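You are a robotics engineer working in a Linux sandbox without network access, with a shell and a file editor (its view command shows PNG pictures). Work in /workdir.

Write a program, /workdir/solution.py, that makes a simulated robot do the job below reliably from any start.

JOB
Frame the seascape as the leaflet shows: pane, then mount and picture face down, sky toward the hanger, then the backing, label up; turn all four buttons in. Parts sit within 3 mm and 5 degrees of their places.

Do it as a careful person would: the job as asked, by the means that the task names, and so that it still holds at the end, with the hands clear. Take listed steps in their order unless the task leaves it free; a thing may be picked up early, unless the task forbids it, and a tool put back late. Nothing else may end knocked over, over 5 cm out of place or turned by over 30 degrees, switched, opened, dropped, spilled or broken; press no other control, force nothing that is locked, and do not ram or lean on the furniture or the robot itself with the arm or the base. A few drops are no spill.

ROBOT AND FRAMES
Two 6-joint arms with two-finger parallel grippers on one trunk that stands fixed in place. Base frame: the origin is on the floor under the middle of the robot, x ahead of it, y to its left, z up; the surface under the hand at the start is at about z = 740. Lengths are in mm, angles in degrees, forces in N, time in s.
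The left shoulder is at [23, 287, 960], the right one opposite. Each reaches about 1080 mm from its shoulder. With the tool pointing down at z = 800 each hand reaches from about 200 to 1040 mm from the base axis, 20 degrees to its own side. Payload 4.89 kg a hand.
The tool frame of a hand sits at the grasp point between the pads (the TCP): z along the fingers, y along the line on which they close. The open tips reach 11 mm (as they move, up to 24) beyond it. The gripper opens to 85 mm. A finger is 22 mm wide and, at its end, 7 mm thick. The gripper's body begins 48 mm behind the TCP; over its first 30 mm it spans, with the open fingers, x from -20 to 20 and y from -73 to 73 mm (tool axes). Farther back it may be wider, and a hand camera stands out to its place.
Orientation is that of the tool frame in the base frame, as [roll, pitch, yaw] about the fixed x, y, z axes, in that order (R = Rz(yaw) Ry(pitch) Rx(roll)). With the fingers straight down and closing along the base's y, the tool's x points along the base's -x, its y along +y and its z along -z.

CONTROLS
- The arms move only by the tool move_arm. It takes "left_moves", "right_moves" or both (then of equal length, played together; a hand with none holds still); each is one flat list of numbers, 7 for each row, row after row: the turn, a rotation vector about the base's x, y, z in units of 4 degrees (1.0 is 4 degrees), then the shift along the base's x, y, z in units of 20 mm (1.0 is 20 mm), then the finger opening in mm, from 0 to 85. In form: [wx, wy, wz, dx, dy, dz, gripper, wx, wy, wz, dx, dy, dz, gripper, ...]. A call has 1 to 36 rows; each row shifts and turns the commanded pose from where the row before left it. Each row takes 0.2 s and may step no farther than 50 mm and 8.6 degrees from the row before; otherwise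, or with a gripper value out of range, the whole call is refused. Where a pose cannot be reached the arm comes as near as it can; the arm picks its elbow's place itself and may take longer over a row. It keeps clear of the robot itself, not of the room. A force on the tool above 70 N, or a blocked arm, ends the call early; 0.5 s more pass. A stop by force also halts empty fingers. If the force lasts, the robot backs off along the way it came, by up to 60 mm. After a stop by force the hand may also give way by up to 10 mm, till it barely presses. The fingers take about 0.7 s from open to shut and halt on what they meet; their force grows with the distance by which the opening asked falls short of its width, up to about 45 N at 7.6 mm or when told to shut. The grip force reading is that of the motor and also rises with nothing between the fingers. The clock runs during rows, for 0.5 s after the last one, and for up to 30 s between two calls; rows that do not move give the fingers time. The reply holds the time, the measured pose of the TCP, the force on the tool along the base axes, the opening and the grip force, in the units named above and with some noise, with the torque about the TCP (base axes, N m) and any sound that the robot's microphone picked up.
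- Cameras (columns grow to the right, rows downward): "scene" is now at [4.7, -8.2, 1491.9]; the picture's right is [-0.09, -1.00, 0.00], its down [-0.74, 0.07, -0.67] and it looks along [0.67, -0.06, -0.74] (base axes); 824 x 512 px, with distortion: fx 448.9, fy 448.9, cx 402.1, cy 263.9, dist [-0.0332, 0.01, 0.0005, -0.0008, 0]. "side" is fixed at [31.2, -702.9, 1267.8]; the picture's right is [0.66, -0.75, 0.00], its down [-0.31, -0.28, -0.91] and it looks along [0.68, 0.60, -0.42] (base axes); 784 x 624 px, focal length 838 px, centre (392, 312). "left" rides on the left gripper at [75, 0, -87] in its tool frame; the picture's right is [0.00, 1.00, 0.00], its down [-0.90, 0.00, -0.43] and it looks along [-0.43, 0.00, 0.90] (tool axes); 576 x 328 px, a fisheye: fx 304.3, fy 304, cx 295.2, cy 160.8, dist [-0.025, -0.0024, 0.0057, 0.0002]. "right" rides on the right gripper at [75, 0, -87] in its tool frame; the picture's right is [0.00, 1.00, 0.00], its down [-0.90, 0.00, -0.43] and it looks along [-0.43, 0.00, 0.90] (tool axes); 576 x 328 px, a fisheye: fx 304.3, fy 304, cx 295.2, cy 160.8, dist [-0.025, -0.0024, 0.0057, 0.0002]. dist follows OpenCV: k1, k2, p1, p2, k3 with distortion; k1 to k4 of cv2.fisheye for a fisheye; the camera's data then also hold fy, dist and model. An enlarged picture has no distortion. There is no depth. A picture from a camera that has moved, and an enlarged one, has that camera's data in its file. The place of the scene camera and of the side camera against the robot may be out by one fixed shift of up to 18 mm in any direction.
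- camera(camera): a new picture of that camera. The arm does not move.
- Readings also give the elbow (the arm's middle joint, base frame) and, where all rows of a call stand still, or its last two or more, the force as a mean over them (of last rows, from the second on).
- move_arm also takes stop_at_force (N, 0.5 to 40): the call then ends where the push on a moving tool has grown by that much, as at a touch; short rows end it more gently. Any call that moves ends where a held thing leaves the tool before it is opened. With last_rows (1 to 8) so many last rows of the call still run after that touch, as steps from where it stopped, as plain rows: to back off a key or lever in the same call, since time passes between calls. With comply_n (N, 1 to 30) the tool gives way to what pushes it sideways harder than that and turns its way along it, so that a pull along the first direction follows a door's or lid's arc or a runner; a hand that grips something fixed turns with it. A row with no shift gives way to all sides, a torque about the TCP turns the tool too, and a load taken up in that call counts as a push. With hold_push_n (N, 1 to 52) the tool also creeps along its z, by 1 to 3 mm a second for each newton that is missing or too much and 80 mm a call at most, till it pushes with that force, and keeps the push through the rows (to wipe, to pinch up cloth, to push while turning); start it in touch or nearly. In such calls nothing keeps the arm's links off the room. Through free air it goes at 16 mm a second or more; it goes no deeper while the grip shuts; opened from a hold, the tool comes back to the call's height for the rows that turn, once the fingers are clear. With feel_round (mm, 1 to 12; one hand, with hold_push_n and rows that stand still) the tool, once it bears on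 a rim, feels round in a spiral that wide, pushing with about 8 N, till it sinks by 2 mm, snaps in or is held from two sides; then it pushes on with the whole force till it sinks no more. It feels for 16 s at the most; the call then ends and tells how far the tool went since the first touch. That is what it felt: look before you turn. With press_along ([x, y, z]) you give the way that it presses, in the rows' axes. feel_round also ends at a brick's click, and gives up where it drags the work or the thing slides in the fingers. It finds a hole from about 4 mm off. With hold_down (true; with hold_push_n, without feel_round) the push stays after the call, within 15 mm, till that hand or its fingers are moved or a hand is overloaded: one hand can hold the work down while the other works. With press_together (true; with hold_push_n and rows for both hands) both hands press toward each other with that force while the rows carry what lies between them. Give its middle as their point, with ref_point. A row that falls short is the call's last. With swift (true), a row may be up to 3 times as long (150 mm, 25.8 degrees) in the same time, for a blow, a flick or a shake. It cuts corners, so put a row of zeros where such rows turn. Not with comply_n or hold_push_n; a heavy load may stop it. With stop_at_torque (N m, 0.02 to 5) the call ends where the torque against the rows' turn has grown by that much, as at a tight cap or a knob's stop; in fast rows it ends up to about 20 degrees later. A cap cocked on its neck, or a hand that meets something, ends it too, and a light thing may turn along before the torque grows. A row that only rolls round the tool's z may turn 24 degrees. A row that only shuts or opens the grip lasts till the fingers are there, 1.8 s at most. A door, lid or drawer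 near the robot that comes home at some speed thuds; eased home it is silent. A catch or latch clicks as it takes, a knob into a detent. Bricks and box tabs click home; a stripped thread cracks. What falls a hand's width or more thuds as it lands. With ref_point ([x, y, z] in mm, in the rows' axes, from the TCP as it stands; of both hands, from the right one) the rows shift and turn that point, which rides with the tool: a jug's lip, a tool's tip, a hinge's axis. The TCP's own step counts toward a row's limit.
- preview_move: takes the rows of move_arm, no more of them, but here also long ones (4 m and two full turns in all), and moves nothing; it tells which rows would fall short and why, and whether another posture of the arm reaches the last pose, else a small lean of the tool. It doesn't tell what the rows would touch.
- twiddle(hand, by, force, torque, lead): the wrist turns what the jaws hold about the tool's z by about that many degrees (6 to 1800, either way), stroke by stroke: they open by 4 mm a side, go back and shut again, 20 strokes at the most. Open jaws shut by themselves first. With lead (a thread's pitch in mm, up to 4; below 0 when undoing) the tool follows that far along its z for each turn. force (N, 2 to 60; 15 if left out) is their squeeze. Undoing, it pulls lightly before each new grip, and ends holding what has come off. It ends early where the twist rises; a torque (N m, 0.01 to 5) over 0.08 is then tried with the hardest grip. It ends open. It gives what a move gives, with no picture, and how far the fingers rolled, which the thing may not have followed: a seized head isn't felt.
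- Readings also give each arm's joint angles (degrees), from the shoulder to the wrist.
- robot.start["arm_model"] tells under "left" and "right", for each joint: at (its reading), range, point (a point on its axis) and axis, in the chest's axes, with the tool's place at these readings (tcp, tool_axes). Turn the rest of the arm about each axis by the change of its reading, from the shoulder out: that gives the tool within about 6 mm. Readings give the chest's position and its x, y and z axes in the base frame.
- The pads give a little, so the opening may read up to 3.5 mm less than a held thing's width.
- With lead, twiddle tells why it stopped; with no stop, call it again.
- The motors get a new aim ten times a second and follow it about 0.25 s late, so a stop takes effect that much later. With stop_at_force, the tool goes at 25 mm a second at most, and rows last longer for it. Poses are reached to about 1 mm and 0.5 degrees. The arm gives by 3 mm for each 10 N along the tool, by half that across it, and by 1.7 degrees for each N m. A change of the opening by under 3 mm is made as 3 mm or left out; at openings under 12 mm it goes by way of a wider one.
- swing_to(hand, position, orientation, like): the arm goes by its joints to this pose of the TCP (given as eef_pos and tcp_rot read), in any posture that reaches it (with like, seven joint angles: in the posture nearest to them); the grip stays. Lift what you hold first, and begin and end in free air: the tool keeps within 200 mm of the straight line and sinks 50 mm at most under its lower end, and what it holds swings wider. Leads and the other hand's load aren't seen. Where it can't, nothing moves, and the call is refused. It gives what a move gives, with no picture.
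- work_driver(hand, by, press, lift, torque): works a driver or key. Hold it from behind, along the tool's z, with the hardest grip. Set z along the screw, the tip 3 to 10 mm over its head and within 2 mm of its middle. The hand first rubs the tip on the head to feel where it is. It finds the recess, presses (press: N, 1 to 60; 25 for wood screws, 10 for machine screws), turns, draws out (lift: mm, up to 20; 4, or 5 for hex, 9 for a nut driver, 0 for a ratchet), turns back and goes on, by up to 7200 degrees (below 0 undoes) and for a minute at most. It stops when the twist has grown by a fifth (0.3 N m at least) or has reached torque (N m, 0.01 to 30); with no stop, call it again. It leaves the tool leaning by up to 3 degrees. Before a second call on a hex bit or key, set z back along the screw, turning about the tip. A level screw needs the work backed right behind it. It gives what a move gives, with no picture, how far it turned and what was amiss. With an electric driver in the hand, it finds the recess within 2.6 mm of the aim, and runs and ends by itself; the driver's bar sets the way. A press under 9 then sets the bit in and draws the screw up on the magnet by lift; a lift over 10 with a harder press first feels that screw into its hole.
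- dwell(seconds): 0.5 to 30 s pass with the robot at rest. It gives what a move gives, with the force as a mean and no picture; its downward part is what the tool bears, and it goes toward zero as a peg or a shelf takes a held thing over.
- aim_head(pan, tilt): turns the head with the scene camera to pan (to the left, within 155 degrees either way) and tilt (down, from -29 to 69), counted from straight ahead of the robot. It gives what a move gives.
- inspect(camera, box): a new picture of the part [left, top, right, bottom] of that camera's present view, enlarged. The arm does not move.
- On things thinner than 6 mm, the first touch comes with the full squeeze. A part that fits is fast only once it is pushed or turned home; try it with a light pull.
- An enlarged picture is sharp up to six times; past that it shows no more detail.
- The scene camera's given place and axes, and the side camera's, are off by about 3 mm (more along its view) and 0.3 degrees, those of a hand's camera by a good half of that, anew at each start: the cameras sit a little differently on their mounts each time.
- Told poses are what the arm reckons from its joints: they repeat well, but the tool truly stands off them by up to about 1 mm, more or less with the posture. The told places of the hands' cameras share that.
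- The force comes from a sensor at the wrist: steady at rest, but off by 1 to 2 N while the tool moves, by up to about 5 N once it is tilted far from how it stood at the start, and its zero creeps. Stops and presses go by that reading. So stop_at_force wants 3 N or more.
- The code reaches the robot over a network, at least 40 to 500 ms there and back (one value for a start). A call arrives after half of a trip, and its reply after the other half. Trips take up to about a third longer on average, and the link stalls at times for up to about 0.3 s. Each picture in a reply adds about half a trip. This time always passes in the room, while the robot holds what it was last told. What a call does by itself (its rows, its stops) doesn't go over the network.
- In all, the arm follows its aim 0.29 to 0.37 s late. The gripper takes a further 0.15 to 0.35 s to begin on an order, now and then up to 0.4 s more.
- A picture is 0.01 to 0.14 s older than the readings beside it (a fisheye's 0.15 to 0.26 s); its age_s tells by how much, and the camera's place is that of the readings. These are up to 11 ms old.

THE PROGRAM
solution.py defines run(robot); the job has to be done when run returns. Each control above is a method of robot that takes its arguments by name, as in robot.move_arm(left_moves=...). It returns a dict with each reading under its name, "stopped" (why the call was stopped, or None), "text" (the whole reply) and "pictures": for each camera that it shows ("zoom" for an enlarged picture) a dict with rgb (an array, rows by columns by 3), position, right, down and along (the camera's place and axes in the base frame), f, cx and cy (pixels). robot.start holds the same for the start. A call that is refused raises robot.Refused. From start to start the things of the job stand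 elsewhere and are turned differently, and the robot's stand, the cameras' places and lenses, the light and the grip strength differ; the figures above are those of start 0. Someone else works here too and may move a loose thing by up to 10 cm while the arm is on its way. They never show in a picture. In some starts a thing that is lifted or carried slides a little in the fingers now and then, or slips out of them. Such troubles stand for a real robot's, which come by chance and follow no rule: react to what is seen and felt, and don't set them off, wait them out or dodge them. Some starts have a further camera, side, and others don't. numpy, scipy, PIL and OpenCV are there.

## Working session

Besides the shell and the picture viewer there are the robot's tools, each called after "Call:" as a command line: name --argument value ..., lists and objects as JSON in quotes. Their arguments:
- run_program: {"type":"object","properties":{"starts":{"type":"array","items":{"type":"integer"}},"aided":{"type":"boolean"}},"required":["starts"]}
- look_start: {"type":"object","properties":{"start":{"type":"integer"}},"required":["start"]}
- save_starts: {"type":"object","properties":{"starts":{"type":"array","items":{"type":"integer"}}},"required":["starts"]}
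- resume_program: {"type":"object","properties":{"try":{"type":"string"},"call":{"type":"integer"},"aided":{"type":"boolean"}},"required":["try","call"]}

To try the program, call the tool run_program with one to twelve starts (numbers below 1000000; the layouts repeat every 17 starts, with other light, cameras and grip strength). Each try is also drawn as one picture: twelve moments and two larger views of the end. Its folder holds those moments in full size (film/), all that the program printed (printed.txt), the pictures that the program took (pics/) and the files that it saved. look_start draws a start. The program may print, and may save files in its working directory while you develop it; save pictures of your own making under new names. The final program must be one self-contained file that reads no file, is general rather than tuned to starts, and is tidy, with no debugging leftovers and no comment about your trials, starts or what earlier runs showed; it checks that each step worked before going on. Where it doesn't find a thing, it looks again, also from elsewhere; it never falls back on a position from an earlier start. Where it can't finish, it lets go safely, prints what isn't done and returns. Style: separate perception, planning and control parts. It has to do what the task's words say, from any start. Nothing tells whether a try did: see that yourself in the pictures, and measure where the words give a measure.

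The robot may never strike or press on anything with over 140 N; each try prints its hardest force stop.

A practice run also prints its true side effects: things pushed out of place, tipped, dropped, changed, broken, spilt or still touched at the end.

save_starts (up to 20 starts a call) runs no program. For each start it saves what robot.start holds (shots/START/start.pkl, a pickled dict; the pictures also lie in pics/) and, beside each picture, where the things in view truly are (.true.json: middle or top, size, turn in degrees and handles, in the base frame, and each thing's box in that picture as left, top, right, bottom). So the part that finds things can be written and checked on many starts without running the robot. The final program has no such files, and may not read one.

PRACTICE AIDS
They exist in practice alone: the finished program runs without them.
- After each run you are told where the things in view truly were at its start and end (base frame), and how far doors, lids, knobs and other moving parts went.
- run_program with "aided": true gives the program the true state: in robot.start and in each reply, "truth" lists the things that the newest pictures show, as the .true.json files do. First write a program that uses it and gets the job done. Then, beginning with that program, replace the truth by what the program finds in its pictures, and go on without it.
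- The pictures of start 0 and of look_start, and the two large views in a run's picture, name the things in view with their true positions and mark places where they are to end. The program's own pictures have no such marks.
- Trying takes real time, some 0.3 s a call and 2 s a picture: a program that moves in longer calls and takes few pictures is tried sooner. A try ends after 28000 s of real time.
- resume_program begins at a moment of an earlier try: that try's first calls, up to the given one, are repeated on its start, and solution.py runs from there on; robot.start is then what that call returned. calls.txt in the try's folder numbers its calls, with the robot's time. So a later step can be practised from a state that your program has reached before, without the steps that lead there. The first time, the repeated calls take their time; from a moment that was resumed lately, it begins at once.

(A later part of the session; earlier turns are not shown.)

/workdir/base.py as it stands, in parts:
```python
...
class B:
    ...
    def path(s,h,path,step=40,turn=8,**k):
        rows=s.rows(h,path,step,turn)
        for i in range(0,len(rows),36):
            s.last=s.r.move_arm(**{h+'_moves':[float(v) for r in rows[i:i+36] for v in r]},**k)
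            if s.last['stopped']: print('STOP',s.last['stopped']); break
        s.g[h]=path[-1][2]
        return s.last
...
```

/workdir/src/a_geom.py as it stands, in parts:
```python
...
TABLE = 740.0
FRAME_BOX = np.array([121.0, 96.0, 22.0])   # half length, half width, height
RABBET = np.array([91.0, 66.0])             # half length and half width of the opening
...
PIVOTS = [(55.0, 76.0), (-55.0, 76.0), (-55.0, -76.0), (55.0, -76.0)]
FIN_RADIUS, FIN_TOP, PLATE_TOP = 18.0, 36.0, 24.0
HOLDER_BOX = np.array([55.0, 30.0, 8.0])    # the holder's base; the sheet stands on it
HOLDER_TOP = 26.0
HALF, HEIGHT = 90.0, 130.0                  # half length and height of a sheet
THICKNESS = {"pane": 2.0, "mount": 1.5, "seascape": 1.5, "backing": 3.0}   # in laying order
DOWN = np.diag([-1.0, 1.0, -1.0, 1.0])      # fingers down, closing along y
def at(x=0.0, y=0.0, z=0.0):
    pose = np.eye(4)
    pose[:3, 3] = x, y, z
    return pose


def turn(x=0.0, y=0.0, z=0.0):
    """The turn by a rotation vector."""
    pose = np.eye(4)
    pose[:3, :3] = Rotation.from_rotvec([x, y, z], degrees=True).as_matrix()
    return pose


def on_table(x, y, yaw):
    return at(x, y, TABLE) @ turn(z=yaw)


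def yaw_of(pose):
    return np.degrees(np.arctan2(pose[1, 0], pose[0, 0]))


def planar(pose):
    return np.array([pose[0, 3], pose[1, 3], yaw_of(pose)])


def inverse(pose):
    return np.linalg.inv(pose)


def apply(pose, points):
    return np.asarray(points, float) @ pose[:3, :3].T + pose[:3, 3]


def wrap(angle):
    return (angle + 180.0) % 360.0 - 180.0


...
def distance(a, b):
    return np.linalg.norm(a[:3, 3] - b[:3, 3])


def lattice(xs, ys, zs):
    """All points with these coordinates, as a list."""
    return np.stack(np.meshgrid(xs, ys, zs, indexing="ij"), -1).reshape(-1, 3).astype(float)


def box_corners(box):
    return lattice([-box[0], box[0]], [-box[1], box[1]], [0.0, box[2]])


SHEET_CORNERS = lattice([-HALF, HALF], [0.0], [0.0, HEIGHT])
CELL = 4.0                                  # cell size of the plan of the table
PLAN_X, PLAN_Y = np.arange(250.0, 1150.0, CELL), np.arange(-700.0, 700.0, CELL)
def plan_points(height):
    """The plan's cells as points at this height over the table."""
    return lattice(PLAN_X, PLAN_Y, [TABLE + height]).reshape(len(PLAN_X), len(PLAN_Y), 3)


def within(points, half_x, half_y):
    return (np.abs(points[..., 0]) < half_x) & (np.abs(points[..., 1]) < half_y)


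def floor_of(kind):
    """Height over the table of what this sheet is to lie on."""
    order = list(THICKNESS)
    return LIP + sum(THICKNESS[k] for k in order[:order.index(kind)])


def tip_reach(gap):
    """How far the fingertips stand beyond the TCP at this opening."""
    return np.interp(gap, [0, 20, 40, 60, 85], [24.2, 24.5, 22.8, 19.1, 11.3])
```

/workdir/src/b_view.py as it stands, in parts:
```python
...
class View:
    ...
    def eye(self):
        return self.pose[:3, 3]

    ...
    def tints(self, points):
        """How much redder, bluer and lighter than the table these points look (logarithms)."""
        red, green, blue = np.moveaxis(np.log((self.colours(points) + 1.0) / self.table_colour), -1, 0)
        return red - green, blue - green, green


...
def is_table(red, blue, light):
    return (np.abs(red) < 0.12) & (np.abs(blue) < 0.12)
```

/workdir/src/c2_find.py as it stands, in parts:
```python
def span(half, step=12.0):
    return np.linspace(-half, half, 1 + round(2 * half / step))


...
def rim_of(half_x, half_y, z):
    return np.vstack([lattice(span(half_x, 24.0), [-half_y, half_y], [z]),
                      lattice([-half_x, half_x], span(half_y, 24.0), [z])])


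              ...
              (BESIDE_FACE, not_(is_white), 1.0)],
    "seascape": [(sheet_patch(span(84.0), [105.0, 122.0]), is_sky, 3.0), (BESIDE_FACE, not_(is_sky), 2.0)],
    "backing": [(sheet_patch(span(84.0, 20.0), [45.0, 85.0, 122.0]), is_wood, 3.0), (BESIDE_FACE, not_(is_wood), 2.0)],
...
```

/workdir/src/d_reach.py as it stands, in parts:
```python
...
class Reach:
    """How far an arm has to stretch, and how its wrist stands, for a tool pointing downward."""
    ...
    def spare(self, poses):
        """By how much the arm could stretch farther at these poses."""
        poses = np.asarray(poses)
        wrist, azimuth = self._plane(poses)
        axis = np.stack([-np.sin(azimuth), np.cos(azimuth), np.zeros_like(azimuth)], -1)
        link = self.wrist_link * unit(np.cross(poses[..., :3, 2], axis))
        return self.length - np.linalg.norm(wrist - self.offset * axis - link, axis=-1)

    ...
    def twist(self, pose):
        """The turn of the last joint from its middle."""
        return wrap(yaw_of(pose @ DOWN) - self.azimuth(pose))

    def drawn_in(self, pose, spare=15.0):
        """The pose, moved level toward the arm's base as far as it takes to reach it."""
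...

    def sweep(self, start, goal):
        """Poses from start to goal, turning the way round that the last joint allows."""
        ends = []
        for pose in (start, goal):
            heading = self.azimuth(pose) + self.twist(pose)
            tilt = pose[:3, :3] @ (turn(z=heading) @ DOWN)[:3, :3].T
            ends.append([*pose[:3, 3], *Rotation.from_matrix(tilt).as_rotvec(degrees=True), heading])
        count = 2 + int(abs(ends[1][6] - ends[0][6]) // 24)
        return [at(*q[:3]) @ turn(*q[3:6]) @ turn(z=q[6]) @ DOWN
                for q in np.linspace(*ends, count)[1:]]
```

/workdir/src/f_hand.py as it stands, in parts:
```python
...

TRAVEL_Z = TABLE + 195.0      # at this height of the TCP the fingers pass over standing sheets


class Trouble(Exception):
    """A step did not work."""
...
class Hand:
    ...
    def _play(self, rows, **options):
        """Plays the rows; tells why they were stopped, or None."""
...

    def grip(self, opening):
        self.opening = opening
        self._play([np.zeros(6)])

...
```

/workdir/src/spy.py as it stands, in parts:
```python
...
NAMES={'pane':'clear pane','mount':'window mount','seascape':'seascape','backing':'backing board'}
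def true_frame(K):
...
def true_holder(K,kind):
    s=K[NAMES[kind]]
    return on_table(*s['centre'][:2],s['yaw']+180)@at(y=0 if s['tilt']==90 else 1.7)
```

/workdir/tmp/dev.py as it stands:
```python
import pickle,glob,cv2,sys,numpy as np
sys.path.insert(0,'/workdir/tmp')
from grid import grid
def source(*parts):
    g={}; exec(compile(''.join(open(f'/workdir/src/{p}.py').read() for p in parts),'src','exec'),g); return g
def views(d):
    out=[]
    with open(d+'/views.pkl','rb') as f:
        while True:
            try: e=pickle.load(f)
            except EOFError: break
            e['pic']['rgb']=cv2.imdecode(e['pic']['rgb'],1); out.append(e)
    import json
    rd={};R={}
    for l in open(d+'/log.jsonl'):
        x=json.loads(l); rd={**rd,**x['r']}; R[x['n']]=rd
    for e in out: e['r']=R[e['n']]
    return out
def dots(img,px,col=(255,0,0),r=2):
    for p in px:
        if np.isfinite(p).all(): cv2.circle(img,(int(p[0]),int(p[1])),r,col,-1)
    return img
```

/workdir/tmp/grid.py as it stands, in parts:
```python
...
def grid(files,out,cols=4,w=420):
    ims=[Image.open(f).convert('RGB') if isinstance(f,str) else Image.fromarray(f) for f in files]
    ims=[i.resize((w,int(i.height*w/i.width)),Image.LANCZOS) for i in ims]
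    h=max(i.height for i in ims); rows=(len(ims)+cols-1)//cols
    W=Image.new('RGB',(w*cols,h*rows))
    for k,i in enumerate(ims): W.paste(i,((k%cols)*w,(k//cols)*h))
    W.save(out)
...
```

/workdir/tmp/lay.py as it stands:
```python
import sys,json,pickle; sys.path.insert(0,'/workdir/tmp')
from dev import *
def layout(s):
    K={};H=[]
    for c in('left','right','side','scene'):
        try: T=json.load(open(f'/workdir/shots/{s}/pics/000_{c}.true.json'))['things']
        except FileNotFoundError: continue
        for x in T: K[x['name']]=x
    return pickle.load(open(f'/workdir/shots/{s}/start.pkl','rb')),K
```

```bash
cd /workdir; cat >> src/c3_held.py <<'E'
def is_brass(red, blue, light):
    return (blue < -0.45) & (red > 0.15)


def button_pose(frame, pivot, angle):
    """The pose of a button that is turned in by this angle: at its pivot, x along its arm."""
    outward, sense = np.sign(pivot[0]), np.sign(pivot[0] * pivot[1])
    return frame @ at(*pivot) @ turn(z=90.0 * (1.0 + outward) + sense * angle)


def button_angle(view, frame, pivot):
    """How far a button is turned in, or None if it is not seen."""
    arm = np.vstack([lattice(np.arange(10.0, 27.0, 1.0), [-4.0, 4.0], [PLATE_TOP]),
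                     lattice(np.arange(10.0, 27.0, 1.0), [-0.7, 0.7], [FIN_TOP])])
    angles = np.arange(-20.0, 111.0, 1.0)
    brass = np.array([is_brass(*view.tints(apply(button_pose(frame, pivot, a), arm))).mean() for a in angles])
    return angles[brass > brass.max() - 0.1].mean() if brass.max() > 0.5 else None


def shadow(view, points):
    """The cells of the plan that a body with these corners covers or hides."""
    ground = view.eye + (points - view.eye) * (view.eye[2] - TABLE) / (view.eye[2] - points[:, 2:])
    cells = np.round((ground[:, 1::-1] - [PLAN_Y[0], PLAN_X[0]]) / CELL).astype(np.int32)
    mask = np.zeros((len(PLAN_X), len(PLAN_Y)), np.uint8)
    return cv2.fillConvexPoly(mask, cv2.convexHull(cells), 1) > 0


def find_obstacles(view, frame, holders, standing):
    """The cells of the plan that are neither bare table nor explained by the job's things."""
    bodies = [apply(frame, box_corners(FRAME_BOX)), apply(frame, box_corners([14.0, 118.0, PLATE_TOP]))]
    bodies += [apply(holder, box_corners([*HOLDER_BOX[:2], HOLDER_TOP])) for holder in holders]
    bodies += [apply(holder @ at(z=HOLDER_BOX[2]), SHEET_CORNERS) for holder in standing]
    explained = ndimage.binary_dilation(np.any([shadow(view, b) for b in bodies], 0), iterations=4)
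    return ndimage.binary_opening(~is_table(*view.tints(plan_points(0.0))) & ~explained, np.ones((4, 4)))


E
python3 - <<'E'
s=open('/workdir/src/d_reach.py').read()
s=s.replace('''    def sweep(self, start, goal):''','''    def leaned(self, sheet, grip):
        """The tool's pose for holding a sheet there, leaning it about its foot if it is far off."""
        toward = -np.sign(apply(inverse(sheet), self.base)[1])
        poses = [sheet @ turn(x=toward * lean) @ grip for lean in range(13)]
        return next((pose for pose in poses if self.spare(pose) > 8.0), poses[-1])

    def easier_way_round(self, *poses):
        """Of the two ways to set the fingers, the one that twists the wrist less at these poses."""
        def most_twist(flip):
            twists = np.unwrap([self.twist(pose @ flip) for pose in poses], period=360.0)
            return np.abs(twists).max()

        return min((turn(z=0.0), turn(z=180.0)), key=most_twist)

    def sweep(self, start, goal):''')
open('/workdir/src/d_reach.py','w').write(s)
E
cat > src/e_plan.py <<'E'
GRIP_DEPTH = {"pane": 40.0, "mount": 28.0, "seascape": 40.0, "backing": 40.0}   # TCP under top edge
CARRY_HEIGHT = FIN_TOP + 6.0    # of a carried sheet's foot
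LEAN = 10.0                     # of a sheet as it is stood in the rabbet
ENTRY_YAW, ENTRY_GAP = 14.0, 28.0   # a sheet enters askew and off the wall, which gives it room
FOOT = lattice(span(HALF, 30.0), [0.0], [0.0])


class Room:
    """How far each place on the table is from high things and from the holders."""

    def __init__(self, obstacles, holders, standing):
        cells = plan_points(0.0)
        high, low = obstacles.copy(), np.zeros_like(obstacles)
        for holder in standing:
            high |= within(apply(inverse(holder), cells), HALF + 4.0, 7.0)
        for holder in holders:
            low |= within(apply(inverse(holder), cells), *HOLDER_BOX[:2])
        self.high, self.low = (CELL * ndimage.distance_transform_edt(~mask) for mask in (high, low))

    def clearances(self, points):
        """The distances of these points from high things and from the holders."""
        cells = [(points[..., 0] - PLAN_X[0]) / CELL, (points[..., 1] - PLAN_Y[0]) / CELL]
        return [ndimage.map_coordinates(m, cells, order=1, mode="nearest") for m in (self.high, self.low)]


def carried(places):
    """Poses of an upright sheet at carrying height, from rows of x, y and yaw."""
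    poses = np.tile(at(z=TABLE + CARRY_HEIGHT), places.shape[:-1] + (1, 1))
    cos, sin = np.cos(np.radians(places[..., 2])), np.sin(np.radians(places[..., 2]))
    poses[..., :2, 3] = places[..., :2]
    poses[..., 0, 0], poses[..., 0, 1], poses[..., 1, 0], poses[..., 1, 1] = cos, -sin, sin, cos
    return poses


def swept(places):
    """How far the ends of a sheet travel from each place to the next."""
    steps = np.diff(places, axis=-2)
    return np.hypot(steps[..., 0], steps[..., 1]) + HALF * np.radians(np.abs(steps[..., 2]))


def plan_route(room, reach, grip, start, goals):
    """Places 10 mm apart that lead a sheet from the start to the easiest of the goals."""
    def costs(routes):
        shares = np.linspace(0.0, 1.0, 9)[1:, None, None, None]
        poses = carried(routes[:, :-1] + shares * np.diff(routes, axis=1))
        feet = np.einsum("...ij,pj->...pi", poses[..., :3, :3], FOOT) + poses[..., None, :3, 3]
        high, low = room.clearances(feet)
        wanted = np.where(FOOT[:, 0] == 0.0, 60.0, 28.0)   # the gripper is in the middle
        trouble = (0.02 * np.sum(np.maximum(wanted - high, 0.0) ** 2, -1) + 0.2 * np.sum(low < 15.0, -1)
                   + 0.1 * np.maximum(12.0 - reach.spare(poses @ grip), 0.0))
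        return np.sum(swept(routes) * (1.0 + trouble.mean(0)), 1)

    random, routes, first = np.random.default_rng(0), [], planar(start)
    for goal in goals:
        last = planar(goal)
        last[2] = first[2] + wrap(last[2] - first[2])
        route = np.linspace(first, last, 4)
        for spread in np.geomspace(70.0, 4.0, 14):
            tries = np.tile(route, (250, 1, 1))
            tries[1:, 1:-1] += spread * random.normal(size=(249, 2, 3)) * [1.0, 1.0, 0.6]
            route = tries[costs(tries).argmin()]
        routes.append(route)
    route = routes[costs(np.array(routes)).argmin()]
    lengths = np.concatenate([[0.0], np.cumsum(swept(route))])
    marks = np.linspace(0.0, lengths[-1], 2 + int(lengths[-1] / 10.0))[1:]
    return carried(np.column_stack([np.interp(marks, lengths, route[:, k]) for k in range(3)]))


def next_stage(room, route):
    """The part of a route to go before looking again; it is shorter over a holder."""
    over_holder = any(room.clearances(apply(pose, FOOT))[1].min() < 8.0 for pose in route[:5])
    return route[:3 if over_holder else 6]


def in_rabbet(frame, kind, off_wall, height, yaw=0.0, lean=LEAN):
    """The pose of a sheet with its foot this far from the wall and this high over its floor."""
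    foot = at(0.0, off_wall - RABBET[1], floor_of(kind) + height)
    return frame @ foot @ turn(z=yaw) @ turn(x=-lean) @ at(y=THICKNESS[kind] / 2)


def lowering_arc(sheet, tool):
    """Poses of the open hand that let a standing sheet down on one finger, like a ladder."""
    foot = at(*sheet[:3, 3]) @ turn(z=yaw_of(sheet))
    along, across = tool[:3, 2], sheet[:3, 1]
    poses = []
    for angle in np.arange(LEAN + 22.0, 80.1, 2.0):
        edge = apply(foot @ turn(x=-angle), [0.0, 0.0, HEIGHT])
        overlap = np.interp(angle, [LEAN + 20.0, 80.0], [13.0, 7.0])
        poses.append(at(*(edge - 42.5 * across - (tip_reach(85.0) - overlap) * along - tool[:3, 3])) @ tool)
    return poses


def fin_grip(frame, pivot, angle):
    return button_pose(frame, pivot, angle) @ at(FIN_RADIUS, 0.0, PLATE_TOP + 2.0 + tip_reach(0.0)) @ DOWN


def spare_at_frame(reaches, frame):
    """The least that the arms have to spare for laying the sheets and turning the buttons."""
    sheet = in_rabbet(frame, "pane", 0.0, 0.0)
    tool = sheet @ at(z=HEIGHT - 10.0) @ DOWN
    laying = [tool, lowering_arc(sheet, tool)[-1], frame @ at(z=CARRY_HEIGHT + HEIGHT) @ DOWN]
    buttons = [max(r.spare([fin_grip(frame, pivot, a) for a in (0.0, 45.0, 90.0)]).min() for r in reaches)
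               for pivot in PIVOTS]
    return min(*buttons, *(r.spare(laying).min() for r in reaches))


def plan_frame_place(room, reaches, frame):
    """The nearest free place at which the arms can work on the frame, or None."""
    rim = rim_of(*(FRAME_BOX[:2] + 10.0), 0.0)
    for shift in sorted(lattice(np.arange(-200.0, 1.0, 10.0), span(100.0, 20.0), [0.0]), key=np.linalg.norm):
        place = at(*shift) @ frame
        free = np.min(room.clearances(apply(place, rim))) > 8.0
        if (free or not shift.any()) and spare_at_frame(reaches, place) > (25.0 if shift.any() else 14.0):
            return place
    return None


def rail_grips(frame):
    """Poses for gripping the middle of each rail that has no hanger."""
    middle = (FRAME_BOX[:2] + RABBET - 6.0) / 2
    return [frame @ place @ at(z=6.0 + tip_reach(36.0)) @ DOWN
            for place in (at(middle[0]) @ turn(z=90.0), at(-middle[0]) @ turn(z=90.0), at(y=-middle[1]))]


def looking_down(reach, target, heading):
    """A pose from which the hand's camera sees the thing at the target from above."""
    return reach.drawn_in(at(*target[:2, 3], TRAVEL_Z) @ turn(z=heading) @ at(-45.0) @ DOWN)


def looking_across(reach, frame):
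    """A pose on the arm's own side from which its camera sees what is held over the frame."""
    side = np.sign(reach.base[1])
    place = at(frame[0, 3] - 20.0, frame[1, 3] + side * 290.0, TABLE + 300.0)
    return reach.drawn_in(place @ turn(z=-90.0 * side) @ turn(y=-32.0) @ DOWN)


def lookouts(reach):
    """Poses from which the hand's camera sees its side of the table."""
    side = np.sign(reach.base[1])
    return [at(x, side * y, TABLE + 300.0) @ turn(z=side * heading) @ DOWN
            for x, y, heading in ((450.0, 280.0, 0.0), (620.0, 520.0, -60.0), (600.0, 200.0, 0.0))]


E
python3 - <<'E'
s=open('/workdir/src/f_hand.py').read()
s=s.replace("TRAVEL_Z = TABLE + 195.0      # at this height of the TCP the fingers pass over standing sheets\n\n\n","")
s=s.replace('''    def grip(self, opening):''','''    def press(self, force):
        self._play([np.zeros(6)] * 3, hold_push_n=force)

    def grip(self, opening):''')
open('/workdir/src/f_hand.py','w').write(s)
s=open('/workdir/src/e_plan.py').read()
open('/workdir/src/e_plan.py','w').write("TRAVEL_Z = TABLE + 195.0        # at this height of the TCP the fingers pass over standing sheets\n"+s)
E
cat > tmp/t8.py <<'E'
import sys,time; sys.path.insert(0,'tmp')
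from lay import *
g=source('a_geom','b_view','c1_boxes','c2_find','c3_held','d_reach','e_plan','spy'); g['DEBUG']={}; globals().update(g)
np.set_printoptions(suppress=True,precision=0,linewidth=250)
ims=[]
for s in range(17):
    st,K=layout(s); R={h:Reach(st['arm_model'][h],st['chest position']) for h in('left','right')}
    F=true_frame(K); H={k:true_holder(K,k) for k in NAMES}; cells=plan_points(0)
    ob=np.zeros(cells.shape[:2],bool)
    if 'leaflet' in K: L=K['leaflet']; ob|=within(apply(inverse(on_table(*L['centre'][:2],L['yaw']+90)),cells),96,210)
    ob|=cells[...,0]<min(h[0,3] for h in H.values())-110
    t=time.time(); P=plan_frame_place(Room(ob,H.values(),H.values()),R.values(),F); o=f'{s} shift {None if P is None else (P-F)[:2,3]} {time.time()-t:.1f}'; F=P
    im=np.full(ob.shape+(3,),255,np.uint8); im[ob]=120; im[within(apply(inverse(F),cells),121,96)]=(200,150,100)
    for h in H.values(): im[within(apply(inverse(h),cells),55,30)]=(230,200,100)
    im=cv2.resize(im,None,fx=2,fy=2,interpolation=0)
    for n,(k,h) in enumerate((('pane','right'),('mount','left'),('seascape','right'),('backing','left'))):
        room=Room(ob,H.values(),[H[j] for j in list(H)[n+1:]]); G=at(z=90)@DOWN; t=time.time()
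        route=plan_route(room,R[h],G,H[k],[in_rabbet(F,k,ENTRY_GAP,0,y,0) for y in(-14,14)])
        hi=np.array([room.clearances(apply(p,FOOT))[0] for p in route]); n=0; r=route
        while len(r): r=r[len(next_stage(room,r)):]; n+=1
        o+=f' | {k[0]} len {len(route)} st {n} clr {hi.min():.0f}/{hi[:,3].min():.0f} sp {min(R[h].spare(R[h].leaned(p,G)) for p in route):.0f}'
        for p in route[::2]:
            q=apply(p,FOOT[[0,-1]]); q=np.int32(np.c_[(q[:,1]+700)/2,(q[:,0]-250)/2]); cv2.line(im,tuple(map(int,q[0])),tuple(map(int,q[1])),{'p':(0,150,255),'m':(255,0,0),'s':(0,160,0),'b':(160,0,160)}[k[0]],1)
    print(o,round(time.time()-t,1)); ims.append(np.ascontiguousarray(im[::-1,::-1][:,70:-70]))
grid(ims,'tmp/a.png',5,380)
E
python3 tmp/t8.py
```

```text
0 shift [0. 0.] 0.0 | p len 55 st 11 clr 75/123 sp 223 | m len 35 st 8 clr 28/63 sp 199 | s len 46 st 9 clr 52/65 sp 174 | b len 36 st 9 clr 129/202 sp 199 0.4
1 shift [0. 0.] 0.0 | p len 47 st 9 clr 77/121 sp 78 | m len 34 st 8 clr 55/127 sp 163 | s len 52 st 10 clr 103/192 sp 78 | b len 54 st 12 clr 103/193 sp 73 0.4
2 shift [0. 0.] 0.0 | p len 47 st 9 clr 75/149 sp 84 | m len 60 st 12 clr 55/117 sp 175 | s len 58 st 11 clr 99/149 sp 40 | b len 64 st 13 clr 75/150 sp 104 0.4
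3 shift [0. 0.] 0.0 | p len 51 st 11 clr 28/104 sp 154 | m len 58 st 12 clr 47/103 sp 179 | s len 62 st 12 clr 74/104 sp 66 | b len 65 st 12 clr 90/105 sp 84 0.6
4 shift [0. 0.] 0.0 | p len 39 st 8 clr 101/111 sp 71 | m len 37 st 8 clr 64/64 sp 31 | s len 31 st 7 clr 127/217 sp 70 | b len 33 st 8 clr 242/249 sp 32 0.4
5 shift [-50. -20.] 0.1 | p len 44 st 9 clr 84/118 sp 27 | m len 50 st 11 clr 46/59 sp 87 | s len 46 st 9 clr 87/131 sp 27 | b len 36 st 9 clr 144/217 sp 87 0.4
6 shift [0. 0.] 0.0 | p len 51 st 10 clr 27/111 sp 129 | m len 63 st 12 clr 27/107 sp 98 | s len 50 st 10 clr 43/111 sp 64 | b len 62 st 12 clr 51/112 sp 18 0.4
7 shift [0. 0.] 0.0 | p len 42 st 10 clr 102/116 sp 196 | m len 47 st 9 clr 54/89 sp 83 | s len 43 st 9 clr 108/195 sp 149 | b len 51 st 10 clr 100/190 sp 84 0.4
8 shift [0. 0.] 0.0 | p len 57 st 11 clr 43/88 sp 182 | m len 52 st 11 clr 19/98 sp 169 | s len 56 st 11 clr 152/193 sp 139 | b len 63 st 12 clr 170/193 sp 123 0.4
9 shift [-40.   0.] 0.1 | p len 34 st 7 clr 29/60 sp 21 | m len 37 st 9 clr 26/58 sp 53 | s len 31 st 7 clr 146/213 sp 21 | b len 30 st 6 clr 213/264 sp 54 0.3
10 shift [0. 0.] 0.0 | p len 32 st 7 clr 86/113 sp 115 | m len 47 st 9 clr 46/67 sp 189 | s len 34 st 7 clr 100/158 sp 115 | b len 42 st 8 clr 103/184 sp 189 0.3
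11 shift [0. 0.] 0.0 | p len 40 st 8 clr 77/77 sp 161 | m len 60 st 11 clr 82/150 sp 154 | s len 39 st 8 clr 137/222 sp 161 | b len 55 st 11 clr 137/227 sp 132 0.4Traceback (most recent call last):
    m, n = a.shape[-2:]
    ^^^^
ValueError: not enough values to unpack (expected 2, got 0)

During handling of the above exception, another exception occurred:

Traceback (most recent call last):
  File "/workdir/tmp/t8.py", line 13, in <module>
    im=np.full(ob.shape+(3,),255,np.uint8); im[ob]=120; im[within(apply(inverse(F),cells),121,96)]=(200,150,100)
                                                                        ~~~~~~~^^^
  File "src", line 64, in inverse
numpy.linalg.LinAlgError: 0-dimensional array given. Array must be at least two-dimensional
```

View /workdir/tmp/a.png

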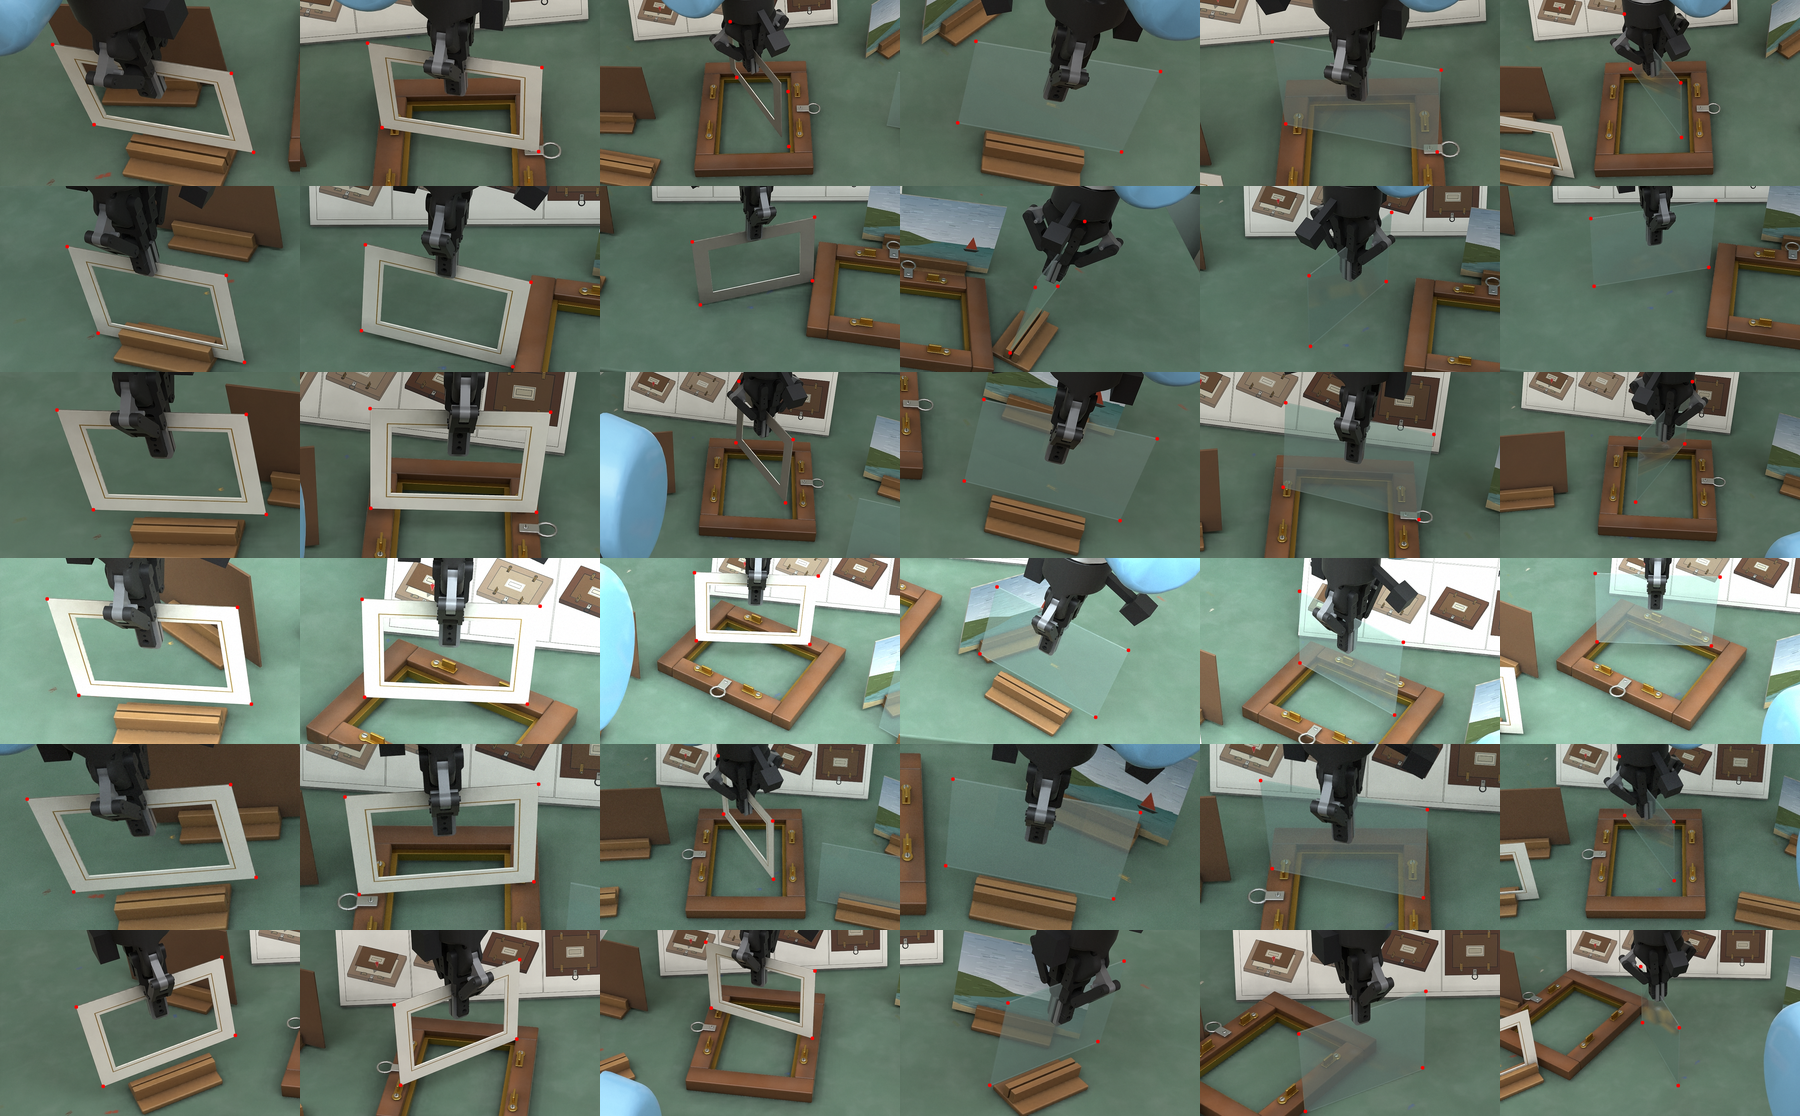

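```bash
cd /workdir; python3 - <<'E'
s=open('/workdir/src/e_plan.py').read()
a=s.index('def plan_frame_place'); b=s.index('def rail_grips')
s=s[:a]+'''def plan_frame_place(room, reaches, frame):
    """The nearest free place at which the arms can work on the frame, or else the best one."""
    def worth(place):
        return min(spare_at_frame(reaches, place), 25.0) - 0.05 * distance(place, frame)

    if spare_at_frame(reaches, frame) > 14.0:
        return frame
    rim = rim_of(*FRAME_BOX[:2], 0.0)
    places = [at(*shift) @ frame for shift in lattice(np.arange(-200.0, 0.0, 10.0), span(60.0, 20.0), [0.0])]
    return max([frame] + [p for p in places if np.min(room.clearances(apply(p, rim))) > 12.0], key=worth)


'''+s[b:]
open('/workdir/src/e_plan.py','w').write(s)
E
sed -i 's/for s in range(17):/for s in (0,3,5,6,8,9,12,13,14,16):/' tmp/t8.py; python3 tmp/t8.py
```

```text
0 shift [0. 0.] 0.0 | p len 55 st 11 clr 75/123 sp 223 | m len 35 st 8 clr 28/63 sp 199 | s len 46 st 9 clr 52/65 sp 174 | b len 36 st 9 clr 129/202 sp 199 0.4
3 shift [0. 0.] 0.0 | p len 51 st 11 clr 28/104 sp 154 | m len 58 st 12 clr 47/103 sp 179 | s len 62 st 12 clr 74/104 sp 66 | b len 65 st 12 clr 90/105 sp 84 0.4
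5 shift [-50. -20.] 0.1 | p len 44 st 9 clr 84/118 sp 27 | m len 50 st 11 clr 46/59 sp 87 | s len 46 st 9 clr 87/131 sp 27 | b len 36 st 9 clr 144/217 sp 87 0.3
6 shift [0. 0.] 0.0 | p len 51 st 10 clr 27/111 sp 129 | m len 63 st 12 clr 27/107 sp 98 | s len 50 st 10 clr 43/111 sp 64 | b len 62 st 12 clr 51/112 sp 18 0.4
8 shift [0. 0.] 0.0 | p len 57 st 11 clr 43/88 sp 182 | m len 52 st 11 clr 19/98 sp 169 | s len 56 st 11 clr 152/193 sp 139 | b len 63 st 12 clr 170/193 sp 123 0.4
9 shift [-40.   0.] 0.1 | p len 34 st 7 clr 29/60 sp 21 | m len 37 st 9 clr 26/58 sp 53 | s len 31 st 7 clr 146/213 sp 21 | b len 30 st 6 clr 213/264 sp 54 0.4
12 shift [-40.  20.] 0.1 | p len 49 st 10 clr 43/109 sp 77 | m len 47 st 9 clr 56/97 sp 33 | s len 42 st 8 clr 58/148 sp 76 | b len 46 st 9 clr 58/148 sp 8 0.5
13 shift [0. 0.] 0.0 | p len 40 st 8 clr 30/68 sp 169 | m len 40 st 8 clr 27/91 sp 143 | s len 37 st 8 clr 130/209 sp 169 | b len 43 st 9 clr 130/189 sp 143 0.3
14 shift [0. 0.] 0.0 | p len 54 st 10 clr 38/89 sp 66 | m len 38 st 8 clr 25/89 sp 57 | s len 45 st 9 clr 168/204 sp 66 | b len 45 st 9 clr 177/257 sp 57 0.3
16 shift [-40.  20.] 0.1 | p len 60 st 11 clr 59/104 sp 92 | m len 40 st 9 clr 43/63 sp 106 | s len 54 st 10 clr 78/133 sp 55 | b len 45 st 9 clr 75/165 sp 106 0.4
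```

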